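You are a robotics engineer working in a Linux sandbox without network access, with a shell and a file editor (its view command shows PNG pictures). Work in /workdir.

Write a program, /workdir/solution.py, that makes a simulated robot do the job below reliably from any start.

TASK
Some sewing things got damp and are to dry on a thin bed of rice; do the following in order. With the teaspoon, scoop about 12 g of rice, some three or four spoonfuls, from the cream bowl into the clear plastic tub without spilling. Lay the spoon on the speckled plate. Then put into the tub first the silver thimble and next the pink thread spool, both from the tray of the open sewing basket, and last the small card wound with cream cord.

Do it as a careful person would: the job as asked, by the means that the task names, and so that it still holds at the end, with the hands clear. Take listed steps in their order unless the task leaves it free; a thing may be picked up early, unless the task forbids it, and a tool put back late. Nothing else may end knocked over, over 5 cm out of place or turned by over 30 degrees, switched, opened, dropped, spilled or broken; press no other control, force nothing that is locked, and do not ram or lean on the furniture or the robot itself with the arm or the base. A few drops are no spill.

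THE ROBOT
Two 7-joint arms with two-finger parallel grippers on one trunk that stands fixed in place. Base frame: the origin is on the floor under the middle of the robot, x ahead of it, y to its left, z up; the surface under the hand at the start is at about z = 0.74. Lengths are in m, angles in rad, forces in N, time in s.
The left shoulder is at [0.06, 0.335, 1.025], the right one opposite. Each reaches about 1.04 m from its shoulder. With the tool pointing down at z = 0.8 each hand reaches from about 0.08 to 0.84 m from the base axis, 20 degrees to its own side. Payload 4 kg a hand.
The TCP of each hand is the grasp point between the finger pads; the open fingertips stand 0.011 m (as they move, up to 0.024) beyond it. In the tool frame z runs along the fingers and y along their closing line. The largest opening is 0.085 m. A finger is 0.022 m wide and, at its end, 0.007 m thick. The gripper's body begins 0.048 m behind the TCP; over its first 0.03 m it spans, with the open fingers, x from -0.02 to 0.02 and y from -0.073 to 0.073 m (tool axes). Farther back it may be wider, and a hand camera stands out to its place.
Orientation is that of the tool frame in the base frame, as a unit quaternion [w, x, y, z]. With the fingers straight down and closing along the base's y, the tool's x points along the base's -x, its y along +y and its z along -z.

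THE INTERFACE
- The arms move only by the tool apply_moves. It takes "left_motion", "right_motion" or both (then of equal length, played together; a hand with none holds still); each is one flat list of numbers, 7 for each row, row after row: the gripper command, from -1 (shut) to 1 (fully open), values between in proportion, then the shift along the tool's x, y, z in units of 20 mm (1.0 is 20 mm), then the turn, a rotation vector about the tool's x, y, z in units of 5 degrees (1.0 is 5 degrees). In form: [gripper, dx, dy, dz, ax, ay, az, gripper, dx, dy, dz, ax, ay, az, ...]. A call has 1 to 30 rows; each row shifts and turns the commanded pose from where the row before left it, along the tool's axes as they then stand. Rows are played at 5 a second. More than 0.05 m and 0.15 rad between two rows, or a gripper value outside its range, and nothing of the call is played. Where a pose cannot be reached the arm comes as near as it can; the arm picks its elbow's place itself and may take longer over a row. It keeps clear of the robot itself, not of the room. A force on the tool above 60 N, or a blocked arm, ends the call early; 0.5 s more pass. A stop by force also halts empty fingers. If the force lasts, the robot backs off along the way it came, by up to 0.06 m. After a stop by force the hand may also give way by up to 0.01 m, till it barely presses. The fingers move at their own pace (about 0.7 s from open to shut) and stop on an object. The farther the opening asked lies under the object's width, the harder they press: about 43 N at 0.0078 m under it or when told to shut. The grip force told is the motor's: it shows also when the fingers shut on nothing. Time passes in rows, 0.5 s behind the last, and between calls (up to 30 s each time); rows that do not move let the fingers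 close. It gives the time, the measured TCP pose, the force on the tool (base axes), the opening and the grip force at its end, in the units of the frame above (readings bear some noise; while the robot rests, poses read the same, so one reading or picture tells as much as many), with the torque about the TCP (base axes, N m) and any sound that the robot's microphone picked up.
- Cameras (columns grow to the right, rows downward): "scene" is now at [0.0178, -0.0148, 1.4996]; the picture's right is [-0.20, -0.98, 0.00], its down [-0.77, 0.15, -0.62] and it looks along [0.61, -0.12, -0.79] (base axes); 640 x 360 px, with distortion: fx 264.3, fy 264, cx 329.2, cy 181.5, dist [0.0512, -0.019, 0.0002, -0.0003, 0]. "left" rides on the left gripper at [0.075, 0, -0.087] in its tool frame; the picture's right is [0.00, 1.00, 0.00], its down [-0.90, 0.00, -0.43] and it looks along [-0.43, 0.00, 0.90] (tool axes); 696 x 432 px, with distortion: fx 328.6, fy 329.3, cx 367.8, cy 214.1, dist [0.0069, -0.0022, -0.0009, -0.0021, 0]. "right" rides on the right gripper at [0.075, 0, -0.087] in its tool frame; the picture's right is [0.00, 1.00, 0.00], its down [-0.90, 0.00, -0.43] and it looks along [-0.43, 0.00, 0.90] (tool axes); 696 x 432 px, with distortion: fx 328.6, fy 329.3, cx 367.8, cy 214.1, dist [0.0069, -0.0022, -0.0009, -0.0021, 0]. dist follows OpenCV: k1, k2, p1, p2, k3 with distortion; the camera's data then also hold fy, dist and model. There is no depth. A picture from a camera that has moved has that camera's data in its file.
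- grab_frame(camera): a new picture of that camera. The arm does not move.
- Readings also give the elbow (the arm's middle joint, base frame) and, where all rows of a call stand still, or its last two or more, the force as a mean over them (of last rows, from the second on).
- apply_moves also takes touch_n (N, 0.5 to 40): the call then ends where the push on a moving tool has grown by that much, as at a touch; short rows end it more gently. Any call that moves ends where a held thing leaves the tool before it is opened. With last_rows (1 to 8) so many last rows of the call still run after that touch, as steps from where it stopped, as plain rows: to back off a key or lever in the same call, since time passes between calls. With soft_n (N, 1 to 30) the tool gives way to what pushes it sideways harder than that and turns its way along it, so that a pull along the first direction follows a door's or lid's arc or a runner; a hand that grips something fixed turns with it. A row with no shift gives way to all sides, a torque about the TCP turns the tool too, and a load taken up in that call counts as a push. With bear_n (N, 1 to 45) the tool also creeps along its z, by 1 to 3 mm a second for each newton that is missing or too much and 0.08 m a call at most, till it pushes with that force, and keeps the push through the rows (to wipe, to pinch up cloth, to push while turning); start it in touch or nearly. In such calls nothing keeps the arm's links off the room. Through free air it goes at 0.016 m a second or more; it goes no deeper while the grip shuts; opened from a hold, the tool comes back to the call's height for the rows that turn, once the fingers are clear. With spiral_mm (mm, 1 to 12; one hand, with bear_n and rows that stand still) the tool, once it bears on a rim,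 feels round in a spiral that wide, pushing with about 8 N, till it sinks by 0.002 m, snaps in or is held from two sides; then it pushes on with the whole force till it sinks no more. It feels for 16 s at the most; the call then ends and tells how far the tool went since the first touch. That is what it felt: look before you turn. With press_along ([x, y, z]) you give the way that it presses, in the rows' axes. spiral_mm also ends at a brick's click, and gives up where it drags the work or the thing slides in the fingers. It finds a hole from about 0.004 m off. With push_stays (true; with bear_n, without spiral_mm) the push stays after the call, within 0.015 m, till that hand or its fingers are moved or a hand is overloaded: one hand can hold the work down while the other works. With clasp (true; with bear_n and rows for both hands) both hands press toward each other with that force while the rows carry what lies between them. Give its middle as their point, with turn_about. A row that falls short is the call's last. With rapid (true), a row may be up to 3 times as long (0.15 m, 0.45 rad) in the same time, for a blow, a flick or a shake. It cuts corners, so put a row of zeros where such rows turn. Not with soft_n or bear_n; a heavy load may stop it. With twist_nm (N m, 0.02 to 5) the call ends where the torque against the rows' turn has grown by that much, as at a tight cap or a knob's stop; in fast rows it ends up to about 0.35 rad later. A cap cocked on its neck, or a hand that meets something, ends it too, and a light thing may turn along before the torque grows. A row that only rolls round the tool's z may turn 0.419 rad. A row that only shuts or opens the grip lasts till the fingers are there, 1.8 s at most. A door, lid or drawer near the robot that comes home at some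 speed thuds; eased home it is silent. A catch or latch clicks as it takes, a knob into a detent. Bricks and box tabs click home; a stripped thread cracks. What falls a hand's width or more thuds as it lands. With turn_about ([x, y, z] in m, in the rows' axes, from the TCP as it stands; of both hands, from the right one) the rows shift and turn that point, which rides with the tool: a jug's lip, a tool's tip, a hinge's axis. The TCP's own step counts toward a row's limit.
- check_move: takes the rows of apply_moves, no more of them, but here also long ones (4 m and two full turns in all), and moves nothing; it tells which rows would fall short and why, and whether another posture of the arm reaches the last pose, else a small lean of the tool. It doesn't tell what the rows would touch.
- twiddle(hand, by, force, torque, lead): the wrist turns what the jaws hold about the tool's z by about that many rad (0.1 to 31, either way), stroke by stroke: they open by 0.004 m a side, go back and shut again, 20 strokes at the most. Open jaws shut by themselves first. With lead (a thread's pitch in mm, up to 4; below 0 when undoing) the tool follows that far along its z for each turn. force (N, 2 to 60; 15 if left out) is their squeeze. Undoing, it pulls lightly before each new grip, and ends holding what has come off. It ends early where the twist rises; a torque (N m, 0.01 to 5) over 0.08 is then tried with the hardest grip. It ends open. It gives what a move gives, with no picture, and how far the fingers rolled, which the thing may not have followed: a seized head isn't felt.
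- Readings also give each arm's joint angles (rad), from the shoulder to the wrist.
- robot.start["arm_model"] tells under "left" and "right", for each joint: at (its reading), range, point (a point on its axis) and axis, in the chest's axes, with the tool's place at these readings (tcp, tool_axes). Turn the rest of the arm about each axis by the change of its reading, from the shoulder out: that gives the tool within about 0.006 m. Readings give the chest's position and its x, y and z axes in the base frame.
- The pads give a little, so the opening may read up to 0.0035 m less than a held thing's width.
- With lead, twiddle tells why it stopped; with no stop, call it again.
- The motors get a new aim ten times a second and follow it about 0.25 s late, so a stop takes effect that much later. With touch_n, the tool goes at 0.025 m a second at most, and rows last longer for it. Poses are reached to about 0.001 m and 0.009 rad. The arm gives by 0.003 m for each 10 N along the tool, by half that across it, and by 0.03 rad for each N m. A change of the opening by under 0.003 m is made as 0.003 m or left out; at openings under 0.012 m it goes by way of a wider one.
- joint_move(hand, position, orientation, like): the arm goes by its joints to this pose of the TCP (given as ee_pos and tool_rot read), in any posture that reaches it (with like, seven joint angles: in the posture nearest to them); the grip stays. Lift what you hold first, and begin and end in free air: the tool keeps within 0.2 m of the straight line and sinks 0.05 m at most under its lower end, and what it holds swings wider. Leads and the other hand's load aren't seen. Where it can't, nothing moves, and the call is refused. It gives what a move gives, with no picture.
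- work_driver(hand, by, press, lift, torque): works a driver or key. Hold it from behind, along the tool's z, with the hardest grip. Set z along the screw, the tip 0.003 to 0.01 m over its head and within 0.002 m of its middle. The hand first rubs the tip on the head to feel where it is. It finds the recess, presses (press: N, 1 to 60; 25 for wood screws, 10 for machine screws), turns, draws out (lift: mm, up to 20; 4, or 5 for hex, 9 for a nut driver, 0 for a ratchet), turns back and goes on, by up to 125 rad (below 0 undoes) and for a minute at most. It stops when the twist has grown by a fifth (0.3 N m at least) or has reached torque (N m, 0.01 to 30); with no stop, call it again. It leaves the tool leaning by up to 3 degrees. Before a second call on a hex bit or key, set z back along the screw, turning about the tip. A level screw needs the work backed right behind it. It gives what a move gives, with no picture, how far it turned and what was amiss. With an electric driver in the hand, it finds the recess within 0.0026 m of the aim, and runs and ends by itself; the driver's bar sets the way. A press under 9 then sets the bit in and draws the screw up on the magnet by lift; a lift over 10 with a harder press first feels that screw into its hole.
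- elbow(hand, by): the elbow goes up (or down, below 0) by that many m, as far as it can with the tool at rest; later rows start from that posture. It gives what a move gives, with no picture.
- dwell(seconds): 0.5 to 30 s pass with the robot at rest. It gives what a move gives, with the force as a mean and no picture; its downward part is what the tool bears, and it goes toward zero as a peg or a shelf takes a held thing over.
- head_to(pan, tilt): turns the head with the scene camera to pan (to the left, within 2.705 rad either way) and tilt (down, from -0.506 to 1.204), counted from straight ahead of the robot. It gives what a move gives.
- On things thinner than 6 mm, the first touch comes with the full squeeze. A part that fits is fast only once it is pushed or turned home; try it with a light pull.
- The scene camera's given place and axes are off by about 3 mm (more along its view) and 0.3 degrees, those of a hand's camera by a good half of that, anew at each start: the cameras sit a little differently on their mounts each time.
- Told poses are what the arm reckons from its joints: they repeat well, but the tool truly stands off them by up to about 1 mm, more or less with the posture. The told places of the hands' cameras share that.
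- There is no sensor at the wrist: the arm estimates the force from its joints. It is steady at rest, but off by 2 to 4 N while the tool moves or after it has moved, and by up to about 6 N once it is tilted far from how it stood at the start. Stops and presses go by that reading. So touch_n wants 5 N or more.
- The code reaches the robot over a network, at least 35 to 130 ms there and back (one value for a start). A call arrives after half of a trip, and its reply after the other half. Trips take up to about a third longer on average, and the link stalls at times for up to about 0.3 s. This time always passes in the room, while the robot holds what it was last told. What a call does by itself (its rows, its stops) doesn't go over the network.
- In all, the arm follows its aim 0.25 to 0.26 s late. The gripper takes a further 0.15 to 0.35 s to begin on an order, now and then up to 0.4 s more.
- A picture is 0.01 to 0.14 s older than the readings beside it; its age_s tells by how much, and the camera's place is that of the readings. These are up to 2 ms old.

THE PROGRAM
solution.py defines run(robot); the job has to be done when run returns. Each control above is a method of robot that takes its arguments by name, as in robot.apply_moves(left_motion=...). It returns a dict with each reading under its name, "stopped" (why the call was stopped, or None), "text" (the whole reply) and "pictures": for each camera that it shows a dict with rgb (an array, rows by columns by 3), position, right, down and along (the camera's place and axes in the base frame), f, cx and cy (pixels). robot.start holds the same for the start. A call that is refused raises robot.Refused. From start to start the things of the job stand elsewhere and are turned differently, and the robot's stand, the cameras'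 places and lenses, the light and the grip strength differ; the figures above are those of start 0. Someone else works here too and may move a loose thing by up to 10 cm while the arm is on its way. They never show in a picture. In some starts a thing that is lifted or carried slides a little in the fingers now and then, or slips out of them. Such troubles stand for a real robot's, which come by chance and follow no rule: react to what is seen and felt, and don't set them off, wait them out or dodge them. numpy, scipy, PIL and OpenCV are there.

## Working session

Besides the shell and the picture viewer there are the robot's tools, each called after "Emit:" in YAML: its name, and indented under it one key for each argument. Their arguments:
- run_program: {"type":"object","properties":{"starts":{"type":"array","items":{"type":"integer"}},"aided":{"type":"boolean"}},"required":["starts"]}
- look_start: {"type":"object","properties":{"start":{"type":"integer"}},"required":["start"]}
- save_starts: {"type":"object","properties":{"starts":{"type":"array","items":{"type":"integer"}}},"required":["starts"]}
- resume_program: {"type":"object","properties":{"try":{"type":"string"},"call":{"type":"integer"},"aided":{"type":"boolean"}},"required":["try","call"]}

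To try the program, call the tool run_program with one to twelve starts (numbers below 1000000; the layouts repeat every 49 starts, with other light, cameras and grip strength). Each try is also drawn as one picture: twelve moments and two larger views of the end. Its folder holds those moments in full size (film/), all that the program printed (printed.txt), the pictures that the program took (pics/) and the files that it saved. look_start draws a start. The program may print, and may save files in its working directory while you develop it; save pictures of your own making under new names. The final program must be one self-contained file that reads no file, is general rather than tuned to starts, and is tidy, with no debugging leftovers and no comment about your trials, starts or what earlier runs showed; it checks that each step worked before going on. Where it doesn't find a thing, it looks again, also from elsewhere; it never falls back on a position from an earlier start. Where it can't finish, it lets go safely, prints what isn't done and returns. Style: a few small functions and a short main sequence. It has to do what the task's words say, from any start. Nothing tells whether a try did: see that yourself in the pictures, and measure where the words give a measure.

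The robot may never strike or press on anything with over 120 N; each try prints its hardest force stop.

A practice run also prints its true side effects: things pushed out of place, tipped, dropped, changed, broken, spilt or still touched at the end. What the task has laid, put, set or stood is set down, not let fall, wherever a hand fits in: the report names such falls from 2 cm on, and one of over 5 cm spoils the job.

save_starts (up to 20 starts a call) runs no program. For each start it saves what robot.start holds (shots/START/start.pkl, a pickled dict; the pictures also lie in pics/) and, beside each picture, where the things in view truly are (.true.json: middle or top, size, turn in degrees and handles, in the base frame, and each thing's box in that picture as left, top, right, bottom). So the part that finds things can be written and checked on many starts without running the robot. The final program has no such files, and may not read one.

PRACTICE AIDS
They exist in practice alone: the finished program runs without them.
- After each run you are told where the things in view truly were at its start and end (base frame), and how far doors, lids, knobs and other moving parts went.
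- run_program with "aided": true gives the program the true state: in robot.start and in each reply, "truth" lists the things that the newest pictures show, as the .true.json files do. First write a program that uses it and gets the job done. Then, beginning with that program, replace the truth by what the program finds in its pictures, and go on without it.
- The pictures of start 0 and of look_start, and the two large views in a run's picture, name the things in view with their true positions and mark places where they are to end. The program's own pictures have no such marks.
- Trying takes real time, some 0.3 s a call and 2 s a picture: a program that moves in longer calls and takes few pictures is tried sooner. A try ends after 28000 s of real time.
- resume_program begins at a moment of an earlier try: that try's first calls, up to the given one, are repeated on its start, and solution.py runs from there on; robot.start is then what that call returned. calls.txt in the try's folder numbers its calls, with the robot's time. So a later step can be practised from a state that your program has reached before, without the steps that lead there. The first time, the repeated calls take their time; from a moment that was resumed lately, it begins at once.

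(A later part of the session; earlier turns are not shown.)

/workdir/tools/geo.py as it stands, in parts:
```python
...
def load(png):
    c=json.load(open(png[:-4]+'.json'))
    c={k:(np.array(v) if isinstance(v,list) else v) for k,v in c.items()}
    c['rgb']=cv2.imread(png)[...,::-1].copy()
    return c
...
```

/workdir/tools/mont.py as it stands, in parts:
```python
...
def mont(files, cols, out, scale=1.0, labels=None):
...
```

```bash
cd /workdir && ls && ls dev tools runs && cat dev/p1_geom.py && cat dev/e5.py
```

```text
dev
pics
runs
shots
solution.py
start0
tools
view
dev:
base.py
e1.py
e2.py
e3.py
e4.py
e5.py
p1_geom.py

runs:
004_start0
005_start0
006_start0
007_start0
008_start4
009_start1
009_start2

tools:
geo.py
log.sh
mont.py
import itertools

import cv2
import numpy as np
from scipy.optimize import minimize
from scipy.spatial.transform import Rotation

TABLE = 0.74
SHOULDERS = {"left": (0.06, 0.335, 1.025), "right": (0.06, -0.335, 1.025)}
LEAST_YAW = {"left": 150.0, "right": -115.0}    # where the last joint's range begins
ARM_SPAN = 0.722                                # shoulder to wrist, elbow still a little bent
HAND_LENGTH = 0.31                              # wrist to TCP
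LENS = np.array([0.075, 0.0, -0.087])           # hand camera in the tool frame


class Trouble(Exception):
    """A step did not work out."""


# ---------------------------------------------------------------- poses (4 x 4, angles in degrees)

def frame(point=(0, 0, 0), yaw=0.0, pitch=0.0, roll=0.0):
    pose = np.eye(4)
    pose[:3, :3] = Rotation.from_euler("ZYX", [yaw, pitch, roll], degrees=True).as_matrix()
    pose[:3, 3] = point
    return pose


def hand(point, yaw, lean=0.0):
    """Fingers down, camera side towards yaw, fingers leaning to that side by lean."""
    return frame(point, yaw, -lean, 180.0)


def apply(pose, points):
    return np.asarray(points, float) @ pose[:3, :3].T + pose[:3, 3]


def raised(pose, height):
    return frame((0, 0, height)) @ pose


def pinned(pose, own_point, place):
    """The pose shifted so that its own_point lies at place."""
    return frame(np.asarray(place) - apply(pose, own_point)) @ pose


def heading(pose):
    return np.degrees(np.arctan2(pose[1, 0], pose[0, 0]))


def wrap(angle, least=-180.0):
    return (angle - least) % 360.0 + least


def turn_between(a, b):
    return Rotation.from_matrix(a[:3, :3].T @ b[:3, :3]).as_rotvec()


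def gap_between(a, b):
    return np.linalg.norm(a[:3, 3] - b[:3, 3])


def blend(a, b, part):
    pose = np.eye(4)
    pose[:3, :3] = a[:3, :3] @ Rotation.from_rotvec(part * turn_between(a, b)).as_matrix()
    pose[:3, 3] = a[:3, 3] + part * (b[:3, 3] - a[:3, 3])
    return pose


def tip_depth(opening):
    """How far the fingertips stand beyond the TCP."""
    return np.sqrt(0.0575 ** 2 - (opening / 2 - 0.0055) ** 2) - 0.0335

import pickle
class Lost(Trouble): pass

class Arm:
    def __init__(self, robot, side):
        self.robot, self.side, self.grip, self.holding = robot, side, 1.0, False
        self.note(robot.start)

    def note(self, reply):
        self.reply = reply
        w, x, y, z = reply[self.side + "_tool_rot"]
        self.pose = frame(reply[self.side + "_ee_pos"])
        self.pose[:3, :3] = Rotation.from_quat([x, y, z, w]).as_matrix()
        self.opening = reply[self.side + "_finger_gap"]

    def play(self, rows, **stops):
        for first in range(0, len(rows), 30):
            flat = [float(v) for row in rows[first:first + 30] for v in row]
            self.note(self.robot.apply_moves(**{self.side + "_motion": flat}, **stops))
            r = self.reply
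            extra = [l for l in r['text'].split('\n') if not l.startswith(('time', 'left_', 'right_', 'chest', 'head pan', 'left joints', 'right joints', 'stops so'))]
            print('  ', r['time'], self.side, np.round(self.pose[:3, 3], 4), 'gap', self.opening, r[self.side + '_gripper_force'], 'q', r[self.side + '_joint angles'], 'elb', r[self.side + '_elbow'], extra or '')
            if self.holding and self.opening < 0.003:
                self.holding = False
                raise Lost()
            if self.reply["stopped"]:
                return False
        return True

    def follow(self, poses, step=0.04, turn=0.13, **stops):
        rows, last = [], self.pose
        for pose in poses:
            spin = turn_between(last, pose)
            count = int(max(gap_between(last, pose) / step, np.linalg.norm(spin) / turn)) + 1
            shift = (pose[:3, 3] - last[:3, 3]) / count
            for k in range(count):
                axes = blend(last, pose, k / count)[:3, :3]
                rows.append([self.grip, *(shift @ axes / 0.02), *(np.degrees(spin) / count / 5)])
            last = pose
        return self.play(rows, **stops)

    def yaw(self, pose):
        return wrap(np.degrees(np.arctan2(pose[0, 1], -pose[1, 1])), LEAST_YAW[self.side])

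    def sweep(self, a, b):
        ya, yb = self.yaw(a), self.yaw(b)
        n = int(max(gap_between(a, b) / 0.035, abs(ya - yb) / 7)) + 1
        out = []
        for part in np.arange(1, n + 1) / n:
            pose = frame(yaw=ya + part * (yb - ya)) @ blend(frame(yaw=-ya) @ a, frame(yaw=-yb) @ b, part)
            pose[:3, 3] = a[:3, 3] + part * (b[:3, 3] - a[:3, 3])
            out.append(pose)
        return out

    def travel(self, goal, z=0):
        a = raised(self.pose, max(0, z - self.pose[2, 3])); b = raised(goal, max(0, z - goal[2, 3]))
        return self.follow([a] + self.sweep(a, b) + [goal])

    def fingers(self, opening):
        self.grip = float(np.clip(opening / 0.0425 - 1, -1, 1))
        self.holding = False
        self.play([[self.grip, 0, 0, 0, 0, 0, 0]])
        self.holding = opening == 0 and self.opening > 0.003

    def look(self, tag):
        r = self.robot.grab_frame(camera=self.side)
        pic = r['pictures'][self.side]
        for t in r['truth']:
            k = t['name']
            if k == 'thread spool':
                if k in KNOWN and np.linalg.norm(np.array(t['centre']) - KNOWN[k]['centre']) > 0.02 and any(np.linalg.norm(np.array(t['centre']) - o) < 0.02 for o in OTHER): continue
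                if k not in KNOWN: continue
            if k in KNOWN and np.linalg.norm(np.array(t['centre']) - KNOWN[k]['centre']) > 0.002 or k in KNOWN and abs(KNOWN[k].get('tilt', 0) - t.get('tilt', 0)) > 2:
                print('   CHANGE', k, KNOWN[k]['centre'], '->', t['centre'], t.get('yaw'), t.get('tilt'), 'in tool', np.round(apply(np.linalg.inv(self.pose), t['centre']), 4))
            KNOWN[k] = t
        pickle.dump(dict(pic=pic, truth=r['truth'], known=dict(KNOWN), pose=self.pose, opening=self.opening, tag=tag), open('v%02d_%s.pkl' % (next(COUNT), tag), 'wb'))
        return r

KNOWN, OTHER, COUNT = {}, [], itertools.count()

def view(target, yaw, lean, distance):
    a = np.radians(15)
    return pinned(hand((0, 0, 0), yaw, lean), LENS + distance * np.array([-np.sin(a), 0, np.cos(a)]), target)

def centre(name): return np.array(KNOWN[name]['centre'])

def pick(arm, name, yaw, lean, width, bite, floor, z):
    for k in range(4):
        c = centre(name)
        arm.travel(view(c, yaw, lean, 0.19), z if k == 0 else 0)
        arm.look(name.split()[-1] + '_' + arm.side)
        if np.linalg.norm(centre(name) - c) < 0.004: break
    arm.fingers(min(0.085, width + 0.012))
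    c = centre(name)
    g = pinned(hand((0, 0, 0), yaw, lean), (0, 0, tip_depth(width)), (c[0], c[1], floor + bite))
    arm.follow([raised(g, 0.035)])
    arm.look(name.split()[-1] + '_near')
    arm.follow([g], step=0.005, touch_n=6)
    arm.fingers(0)
    arm.follow([raised(g, 0.05)], step=0.015)
    arm.look(name.split()[-1] + '_held')

def place(arm, name, xy, yaw, lean, width, bite, floor, z):
    g = pinned(hand((0, 0, 0), yaw, lean), (0, 0, tip_depth(width)), (*xy, floor + bite))
    arm.travel(raised(g, 0.06), z)
    arm.look(name.split()[-1] + '_over')
    arm.follow([raised(g, 0.015)], step=0.01)
    arm.follow([raised(g, -0.004)], step=0.003, touch_n=5)
    print('   touch at', np.round(arm.pose[:3, 3] - g[:3, 3], 4))
    arm.fingers(arm.opening + 0.007)
    arm.follow([raised(g, 0.07)], step=0.015)

def tub_place(arm, name, dx, dy, width, bite):
    t = centre('notions tub')
    place(arm, name, (t[0] + dx, t[1] + dy), 0, 20, width, bite, 0.743, 0.88)
    arm.fingers(0.085)
    arm.travel(view(t, 0, 20, 0.22))
    arm.look('tub')

def run(robot):
    L, R = Arm(robot, 'left'), Arm(robot, 'right')
    for t in robot.start['truth']:
        if t['name'] != 'thread spool': KNOWN[t['name']] = t
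    L.follow([raised(L.pose, max(0, 1.09 - L.pose[2, 3]))])
    for y in (0.0, -0.2, -0.4):
        R.travel(pinned(hand((0, 0, 0), 90, 25), LENS, (0.53, y - 0.03, 1.15)), 1.04)
        R.look('survey')
    R.travel(pinned(hand((0, 0, 0), 90, 5), LENS, (0.53, -0.42, 1.15)))
    R.look('survey')
    spools = []
    for x in (0.45, 0.62, 0.75):
        L.travel(pinned(hand((0, 0, 0), 360, 25), LENS, (x, 0.33, 1.15)))
        spools += [t for t in L.look('tray')['truth'] if t['name'] == 'thread spool']
    KNOWN['thread spool'] = max(spools, key=lambda t: t['centre'][0])
    OTHER[:] = [t['centre'] for t in spools if t['centre'][0] < centre('thread spool')[0] - 0.03]
    park = hand((0.58, 0.36, 1.12), 360, 15)
    L.travel(park)
    for attempt in range(3):
        try:
            for k in range(4):
                c = centre('teaspoon'); sy = KNOWN['teaspoon']['yaw']
                yaw = sy if -70 < wrap(sy, -115) < 200 else sy + 180
                lean = 25 if yaw == sy and np.linalg.norm(apply(frame(c, sy), (-0.09, 0, 0))[:2] - centre('drinking glass')[:2]) > 0.14 else 0
                R.travel(view(c, yaw, 15, 0.28), 0.97)
                R.look('spoon')
                if np.linalg.norm(centre('teaspoon') - c) < 0.004: break
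            R.fingers(0.025)
            g = frame((c[0], c[1], TABLE), sy) @ pinned(hand((0, 0, 0), yaw - sy, lean), (-0.011 if lean else 0, 0, 0.024), (-0.026 if lean else -0.019, 0, 0.0007))
            R.follow([raised(g, 0.06)]); R.look('spoon_hover')
            R.follow([raised(g, 0.018)]); R.look('spoon_near')
            R.follow([g], step=0.003, touch_n=6)
            R.fingers(0)
            R.look('spoon_grip')
            off = np.linalg.inv(frame((c[0], c[1], TABLE), sy)) @ R.pose
            for name in ('cereal bowl', 'notions tub', 'cereal bowl', 'plate'):
                t = centre(name)
                goal = frame((t[0] - 0.03 * (name != 'plate'), t[1] - 0.03 * (name != 'plate'), 0.84), 45) @ off
                if name == 'notions tub' and not lean: continue
                R.travel(goal, 0.95 if R.pose[2, 3] < 0.8 else 0); R.look('spoon_held')
            t = centre('plate')
            goal = frame((t[0], t[1], 0.748), 45) @ off
            R.follow([raised(goal, 0.02)])
            R.follow([raised(goal, -0.005)], step=0.003, touch_n=5)
            print('   touch at', np.round(R.pose[:3, 3] - goal[:3, 3], 4))
            R.fingers(0.025)
            R.follow([raised(goal, 0.1)]); R.look('spoon_laid')
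            R.fingers(0.085)
            break
        except Lost:
            print('LOST spoon'); R.look('lost'); R.travel(raised(R.pose, 0.1)); R.look('lost'); R.fingers(0.085)
    rest = hand((0.5, -0.2, 0.97), 0, 20)
    R.travel(rest, 0.97)
    free = [(x, y) for x in (0.36, 0.42, 0.48, 0.54) for y in (-0.02, 0.04, 0.1)]
    spot = max(free, key=lambda p: min(0.12, np.linalg.norm(centre('card of piping cord')[:2] - p)) + min(0.16, np.linalg.norm(centre('drinking glass')[:2] - p)) + 0.1 * p[1])
    for name, yaw, lean, width, bite, dx, dy in (('thimble', 270, 0, 0.018, 0.009, -0.016, 0.036), ('thread spool', 360, 18, 0.029, 0.012, 0.021, 0.031)):
        try:
            if name == 'thimble' and centre(name)[0] > 0.75: yaw, lean = 300, 15
            pick(L, name, yaw, lean, width, bite, 0.81, 1.04 if False else 0)
            L.travel(hand((0.45, 0.31, 0.94), 360, lean), 0.94)
            place(L, name, spot, 360, lean, width, bite, TABLE, 0.94)
            L.fingers(0.085)
            L.travel(view(centre(name), 360, lean, 0.19)); L.look('laid')
            L.travel(hand((0.47, 0.32, 1.0), 360, 15), 1.0)
            L.travel(hand((0.62, 0.35, 1.0), 360, 15), 1.0)
            pick(R, name, 0, 20, width, bite + 0.002, TABLE, 0.97)
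            tub_place(R, name, dx, dy, width, bite + 0.002)
            R.travel(rest)
        except Lost:
            print('LOST', name)
            for A in (L, R):
                if A.grip < 0:
                    A.look('lost'); A.fingers(0.085); A.travel(view(centre(name), A.yaw(A.pose), 20, 0.28), 0.95); A.look('lost')
            L.travel(hand((0.62, 0.35, 1.0), 360, 15), 1.03); R.travel(rest, 0.97)
    try:
        name = 'card of piping cord'
        pick(R, name, wrap(2 * KNOWN[name]['yaw'], -120) / 2, 20, 0.06, 0.013, TABLE, 0.97)
        tub_place(R, name, 0, -0.016, 0.06, 0.013)
    except Lost:
        print('LOST card'); R.look('lost'); R.fingers(0.085); R.travel(view(centre(name), 0, 20, 0.28), 0.95); R.look('lost')
```

```bash
cd /workdir && cat tools/geo.py tools/mont.py tools/log.sh && cat dev/e4.py && ls runs/009_start2 runs/009_start1
```

```text
import numpy as np, cv2, pickle, json
def load(png):
    c=json.load(open(png[:-4]+'.json'))
    c={k:(np.array(v) if isinstance(v,list) else v) for k,v in c.items()}
    c['rgb']=cv2.imread(png)[...,::-1].copy()
    return c
def proj(c,P):
    P=np.asarray(P,float); d=P-c['position']
    z=d@c['along']; x=d@c['right']/z; y=d@c['down']/z
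    k1,k2,p1,p2,k3=c['dist']; r=x*x+y*y; g=1+r*(k1+r*(k2+r*k3))
    return np.stack([c['cx']+c['f']*(x*g+2*p1*x*y+p2*(r+2*x*x)), c['cy']+c['fy']*(y*g+p1*(r+2*y*y)+2*p2*x*y)],-1)
def ray(c,uv):
    uv=np.asarray(uv,float)
    K=np.array([[c['f'],0,c['cx']],[0,c['fy'],c['cy']],[0,0,1]])
    n=cv2.undistortPoints(uv.reshape(-1,1,2),K,np.array(c['dist'])).reshape(uv.shape)
    return n[...,:1]*c['right']+n[...,1:]*c['down']+c['along']
def plane_img(c,o,u,v,res,nu,nv):
    a,b=np.meshgrid((np.arange(nu)-nu/2)*res,(np.arange(nv)-nv/2)*res)
    P=np.asarray(o)+a[...,None]*np.asarray(u)+b[...,None]*np.asarray(v)
    m=proj(c,P).astype(np.float32)
    return cv2.remap(c['rgb'],m[...,0],m[...,1],cv2.INTER_CUBIC)
def grid(im,res,step=0.01):
    im=im.copy(); h,w=im.shape[:2]; o=im.copy()
    for k in range(-30,31):
        x=int(round(w/2+k*step/res)); y=int(round(h/2+k*step/res))
        col=(255,255,0) if k==0 else (0,255,255)
        cv2.line(o,(x,0),(x,h),col,1); cv2.line(o,(0,y),(w,y),col,1)
    return cv2.addWeighted(im,0.75,o,0.25,0)
import sys, cv2, numpy as np
def mont(files, cols, out, scale=1.0, labels=None):
    ims=[cv2.imread(f) if isinstance(f,str) else f for f in files]
    h=max(i.shape[0] for i in ims); w=max(i.shape[1] for i in ims)
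    rows=(len(ims)+cols-1)//cols
    M=np.zeros((rows*h,cols*w,3),np.uint8)
    for k,i in enumerate(ims):
        i=i.copy()
        t=labels[k] if labels else (files[k][-28:] if isinstance(files[k],str) else str(k))
        cv2.putText(i,str(t),(4,14),0,0.5,(0,255,255),1)
        M[k//cols*h:k//cols*h+i.shape[0],k%cols*w:k%cols*w+i.shape[1]]=i
    if scale!=1: M=cv2.resize(M,None,fx=scale,fy=scale,interpolation=cv2.INTER_AREA if scale<1 else cv2.INTER_CUBIC)
    cv2.imwrite(out,M)
if __name__=='__main__':
    mont(sys.argv[4:],int(sys.argv[2]),sys.argv[1],float(sys.argv[3]))
sed -E "s/ q \[[^]]*\]//; s/ elb \[[^]]*\]//; s/: the force on the tool changed.*//; s/'hardest press of base, trunk or arm so far/'HP/" $1 | cut -c1-170
def run(robot):
    L, R = Arm(robot, 'left'), Arm(robot, 'right')
    sp = thing(robot.start, 'teaspoon')[0]
    L.go([L.p[0], L.p[1], 1.12], hand_R(200))
    L.go([0.5, 0.32, 1.15], hand_R(270))
    yaw, beta = sp['yaw'], 25
    u = rz(yaw)[:, 0]
    c = np.array([*sp['centre'][:2], 0.74])
    H = hand_R(yaw, beta)
    p = c - 0.036 * u - H @ np.array([-0.011, 0, 0.024])
    R.go([0.42, -0.15, 1.05], hand_R(90))
    R.go([p[0], p[1], 1.0], H)
    R.fingers(0.025)
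    R.go(p + 0.01 * UP, H)
    R.go(p - 0.006 * UP, H, step=0.002, touch_n=5)
    R.go(p + 0.0005 * UP, H)
    R.fingers(0)
    R.go(p + 0.2 * UP, H)
    H0 = hand_R(0, beta)
    tip_t = np.array([-0.011, 0, 0.024]) + H0.T @ np.array([0.106, 0, 0.0105])
    def pose(tip, yaw, pitch, extra=np.eye(3)):
        H = extra @ hand_R(yaw, beta - pitch)
        return np.array(tip) - H @ tip_t, H
    B = np.array([0.59, -0.2, 0])
    R.go(*pose(B + 0.94 * UP, 60, 0))
    R.shot('empty')
    path = [(-0.025, 0.765, 58), (-0.015, 0.755, 52), (0, 0.754, 44), (0.02, 0.755, 38), (0.035, 0.759, 31.5), (0.045, 0.766, 26.5), (0.053, 0.776, 21), (0.058, 0.79, 14.5), (0.06, 0.81, 5), (0.055, 0.825, 0)]
    spots = [(x, y) for x in (0.58, 0.72) for y in (-0.36, -0.46, -0.56)]
    for k, yaw in enumerate([60, 105, 35, 80, 130, 55]):
        u = rz(yaw)[:, 0]
        def P(x, z, pitch): return pose(B + x * u + z * UP, yaw, pitch)
        R.go(*P(-0.03, 0.83, 58))
        R.play(R.rows([P(-0.03, 0.78, 60)], 0.02) , )
        R.play(R.rows([P(*w) for w in path], 0.006, 0.05))
        R.shot('load%d' % k); print(thing(R.last, 'teaspoon')[0]['tilt'])
        x, y = spots[k]
        R.play(R.rows([pose([x - 0.05, y, 0.84], 90, 0), pose([x - 0.05, y, 0.765], 90, 10)], 0.025, 0.1))
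        R.play(R.rows([pose([x - 0.04, y, 0.755], 90, 25), pose([x + 0.04, y, 0.755], 90, 62)], 0.006, 0.05))
        R.go(*pose([x, y, 0.84], 90, 40))
    R.go(*pose([0.38, -0.48, 0.82], 90, 0))
    R.go(*pose([0.38, -0.48, 0.775], 90, 0), step=0.01)
    R.fingers(0.085)
    R.go(R.p + 0.05 * UP)
    for k, (x, y) in enumerate(spots):
        H = hand_R(90, 25.5)
        R.go(np.array([x, y, 0.89]) - H @ np.array([0.075, 0, -0.087]) - [0, 0.015, 0], H)
        R.shot('spot%d' % k)
    R.go([0.6, -0.25, 0.9], hand_R(90)); R.shot('bowl')
    R.fingers(0)
    for d in (0, 0.02, 0.035):
        R.go([0.59, -0.2 + d, 0.81], hand_R(0))
        R.go([0.59, -0.2 + d, 0.765], hand_R(0), step=0.003, touch_n=5)
    R.go([0.59, -0.2, 0.9], hand_R(0))
runs/009_start1:
calls.txt
film
film.png
pics
printed.txt
solution.py
v00_survey.pkl
v01_survey.pkl
v02_survey.pkl
v03_survey.pkl
v04_tray.pkl
v05_tray.pkl
v06_tray.pkl
v07_spoon.pkl
v08_spoon_hover.pkl
v09_spoon_near.pkl
v10_spoon_grip.pkl
v11_spoon_held.pkl
v12_spoon_held.pkl
v13_spoon_held.pkl
v14_spoon_held.pkl
v15_spoon_laid.pkl
v16_thimble_left.pkl
v17_thimble_near.pkl
v18_thimble_held.pkl
v19_thimble_over.pkl
v20_laid.pkl
v21_thimble_right.pkl
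v22_thimble_near.pkl
v23_thimble_held.pkl
v24_thimble_over.pkl
v25_tub.pkl
v26_spool_left.pkl
v27_spool_near.pkl
v28_spool_held.pkl
v29_spool_over.pkl
v30_laid.pkl
v31_spool_right.pkl
v32_spool_near.pkl
v33_spool_held.pkl
v34_spool_over.pkl
v35_tub.pkl
v36_cord_right.pkl
v37_cord_near.pkl
v38_cord_held.pkl
v39_cord_over.pkl
v40_tub.pkl

runs/009_start2:
calls.txt
film
film.png
pics
printed.txt
solution.py
v00_survey.pkl
v01_survey.pkl
v02_survey.pkl
v03_survey.pkl
v04_tray.pkl
v05_tray.pkl
v06_tray.pkl
v07_spoon.pkl
v08_spoon_hover.pkl
v09_spoon_near.pkl
v10_spoon_grip.pkl
v11_lost.pkl
v12_lost.pkl
v13_spoon.pkl
v14_spoon_hover.pkl
v15_spoon_near.pkl
v16_spoon_grip.pkl
v17_spoon_held.pkl
v18_spoon_held.pkl
v19_spoon_held.pkl
v20_spoon_held.pkl
v21_spoon_laid.pkl
v22_thimble_left.pkl
v23_thimble_near.pkl
v24_thimble_held.pkl
v25_thimble_over.pkl
v26_laid.pkl
v27_thimble_right.pkl
v28_thimble_near.pkl
v29_thimble_held.pkl
v30_thimble_over.pkl
v31_tub.pkl
v32_spool_left.pkl
v33_spool_near.pkl
v34_spool_held.pkl
v35_spool_over.pkl
v36_laid.pkl
v37_spool_right.pkl
v38_spool_near.pkl
v39_spool_held.pkl
v40_spool_over.pkl
v41_tub.pkl
v42_cord_right.pkl
v43_cord_near.pkl
v44_cord_held.pkl
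v45_cord_over.pkl
v46_tub.pkl
```

```bash
cd /workdir && cat > tools/vp.py <<'EOF'
import sys,pickle,glob,cv2
sys.path.insert(0,'/workdir/tools')
from mont import mont
out,cols,scale=sys.argv[1],int(sys.argv[2]),float(sys.argv[3])
fs=sys.argv[4:]
mont([pickle.load(open(f,'rb'))['pic']['rgb'][...,::-1].copy() for f in fs],cols,out,scale,[f[-30:] for f in fs])
EOF
python3 tools/vp.py view/a.png 3 0.9 runs/009_start1/v0[0-8]*.pkl; python3 tools/vp.py view/b.png 3 0.9 runs/009_start1/v09*.pkl runs/009_start1/v1[0-7]*.pkl
```

```text
(no output)
```

View /workdir/view/a.png

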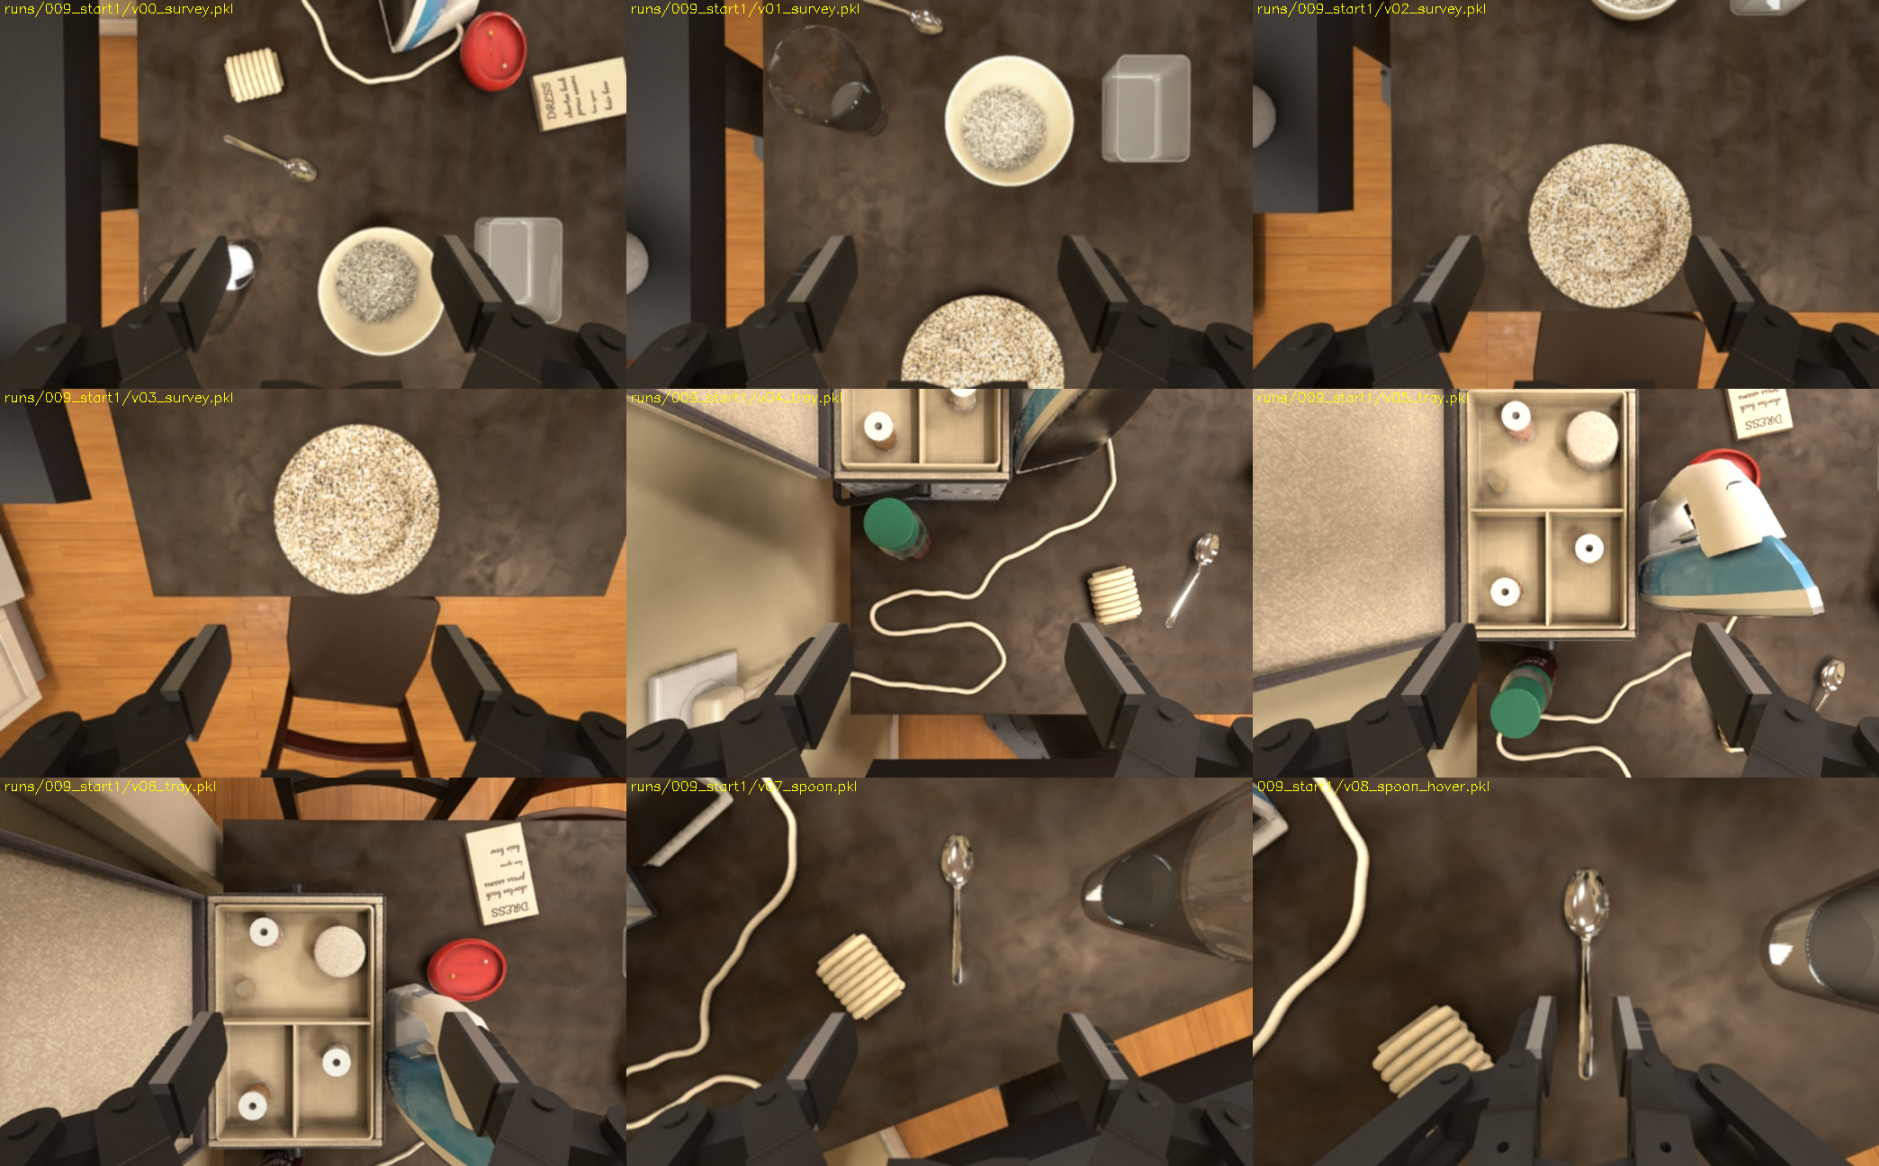

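View /workdir/view/b.png

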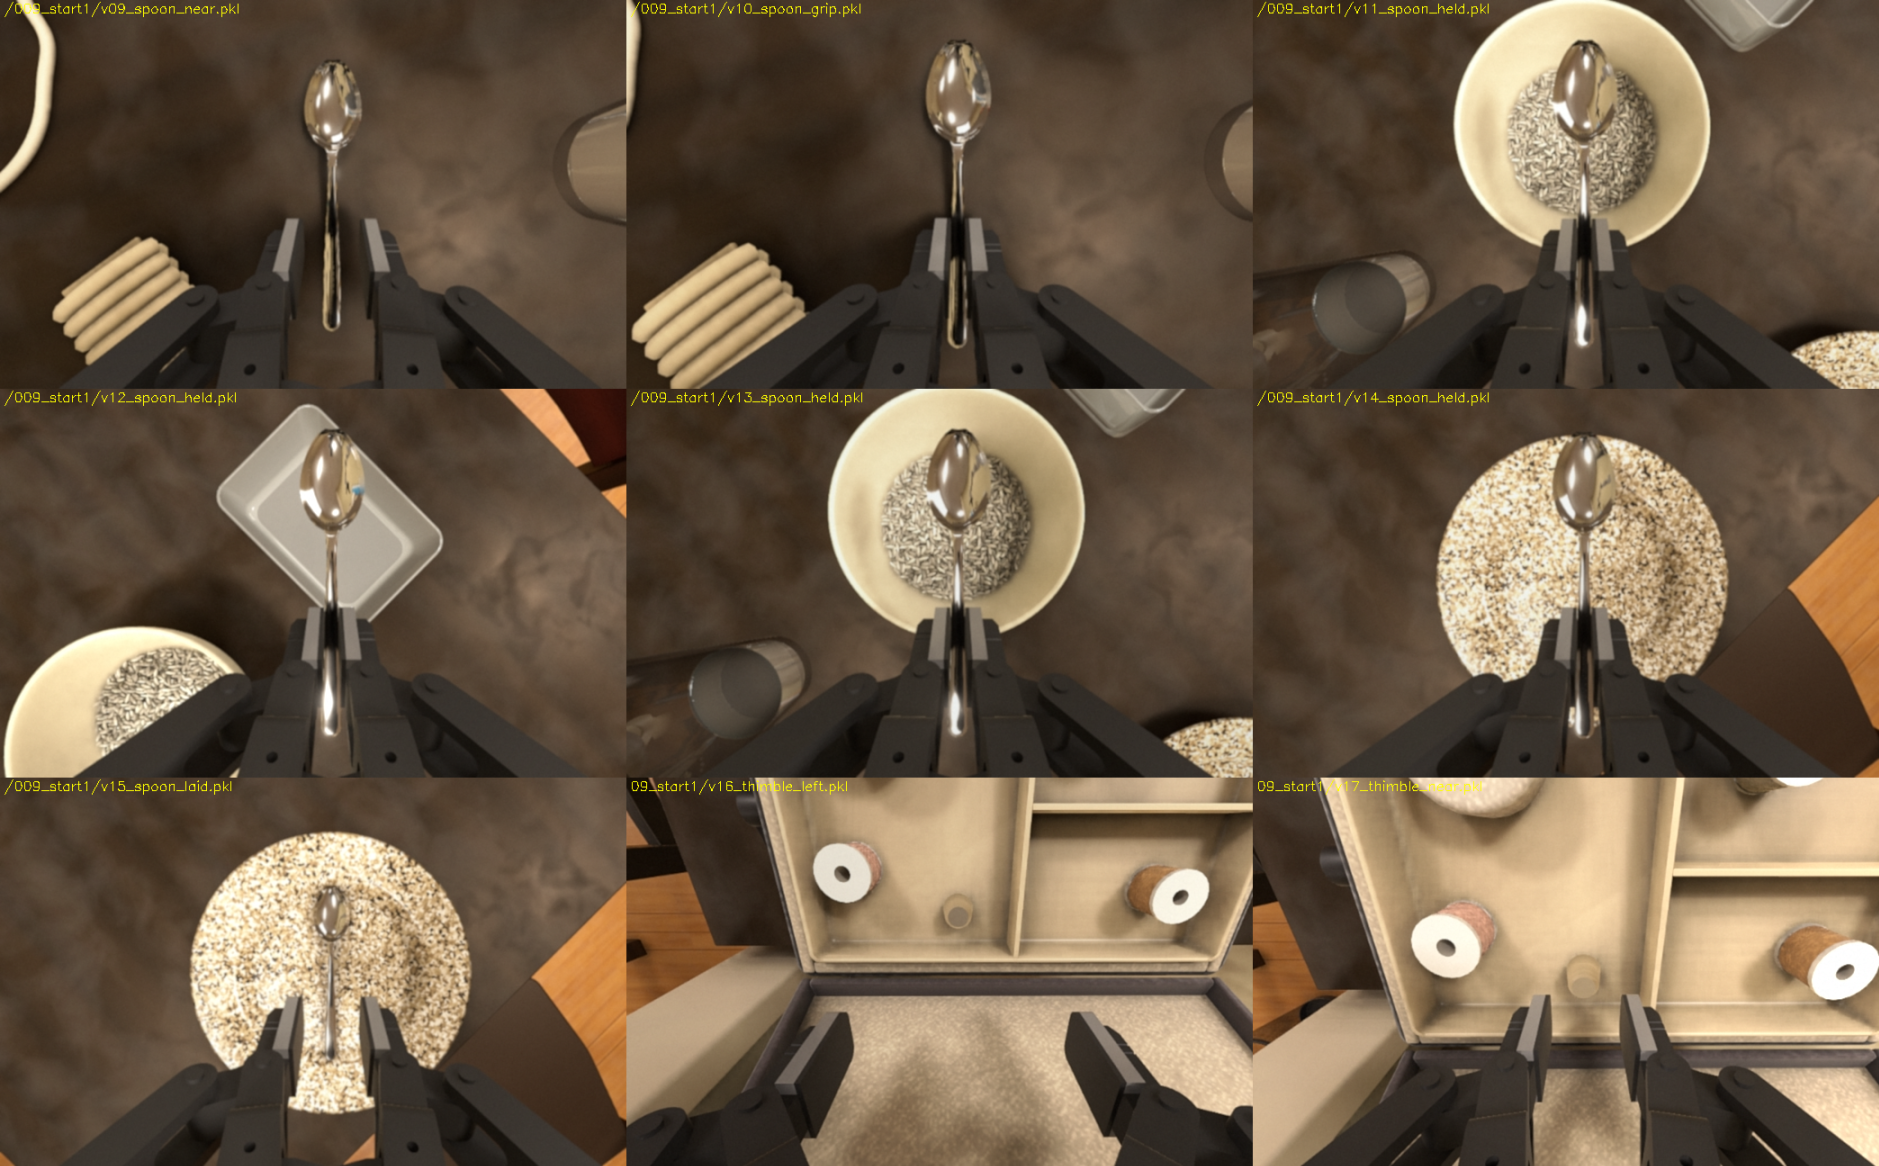

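```bash
cd /workdir && python3 tools/vp.py view/a.png 4 0.7 runs/009_start1/v1[89]*.pkl runs/009_start1/v2*.pkl; python3 tools/vp.py view/b.png 4 0.7 runs/009_start1/v3*.pkl runs/009_start1/v4*.pkl; python3 tools/vp.py view/c.png 4 0.7 runs/009_start2/v0[0-7]*.pkl runs/009_start2/v1[0-6]*.pkl runs/009_start2/v2[0-4]*.pkl
```

```text
(no output)
```

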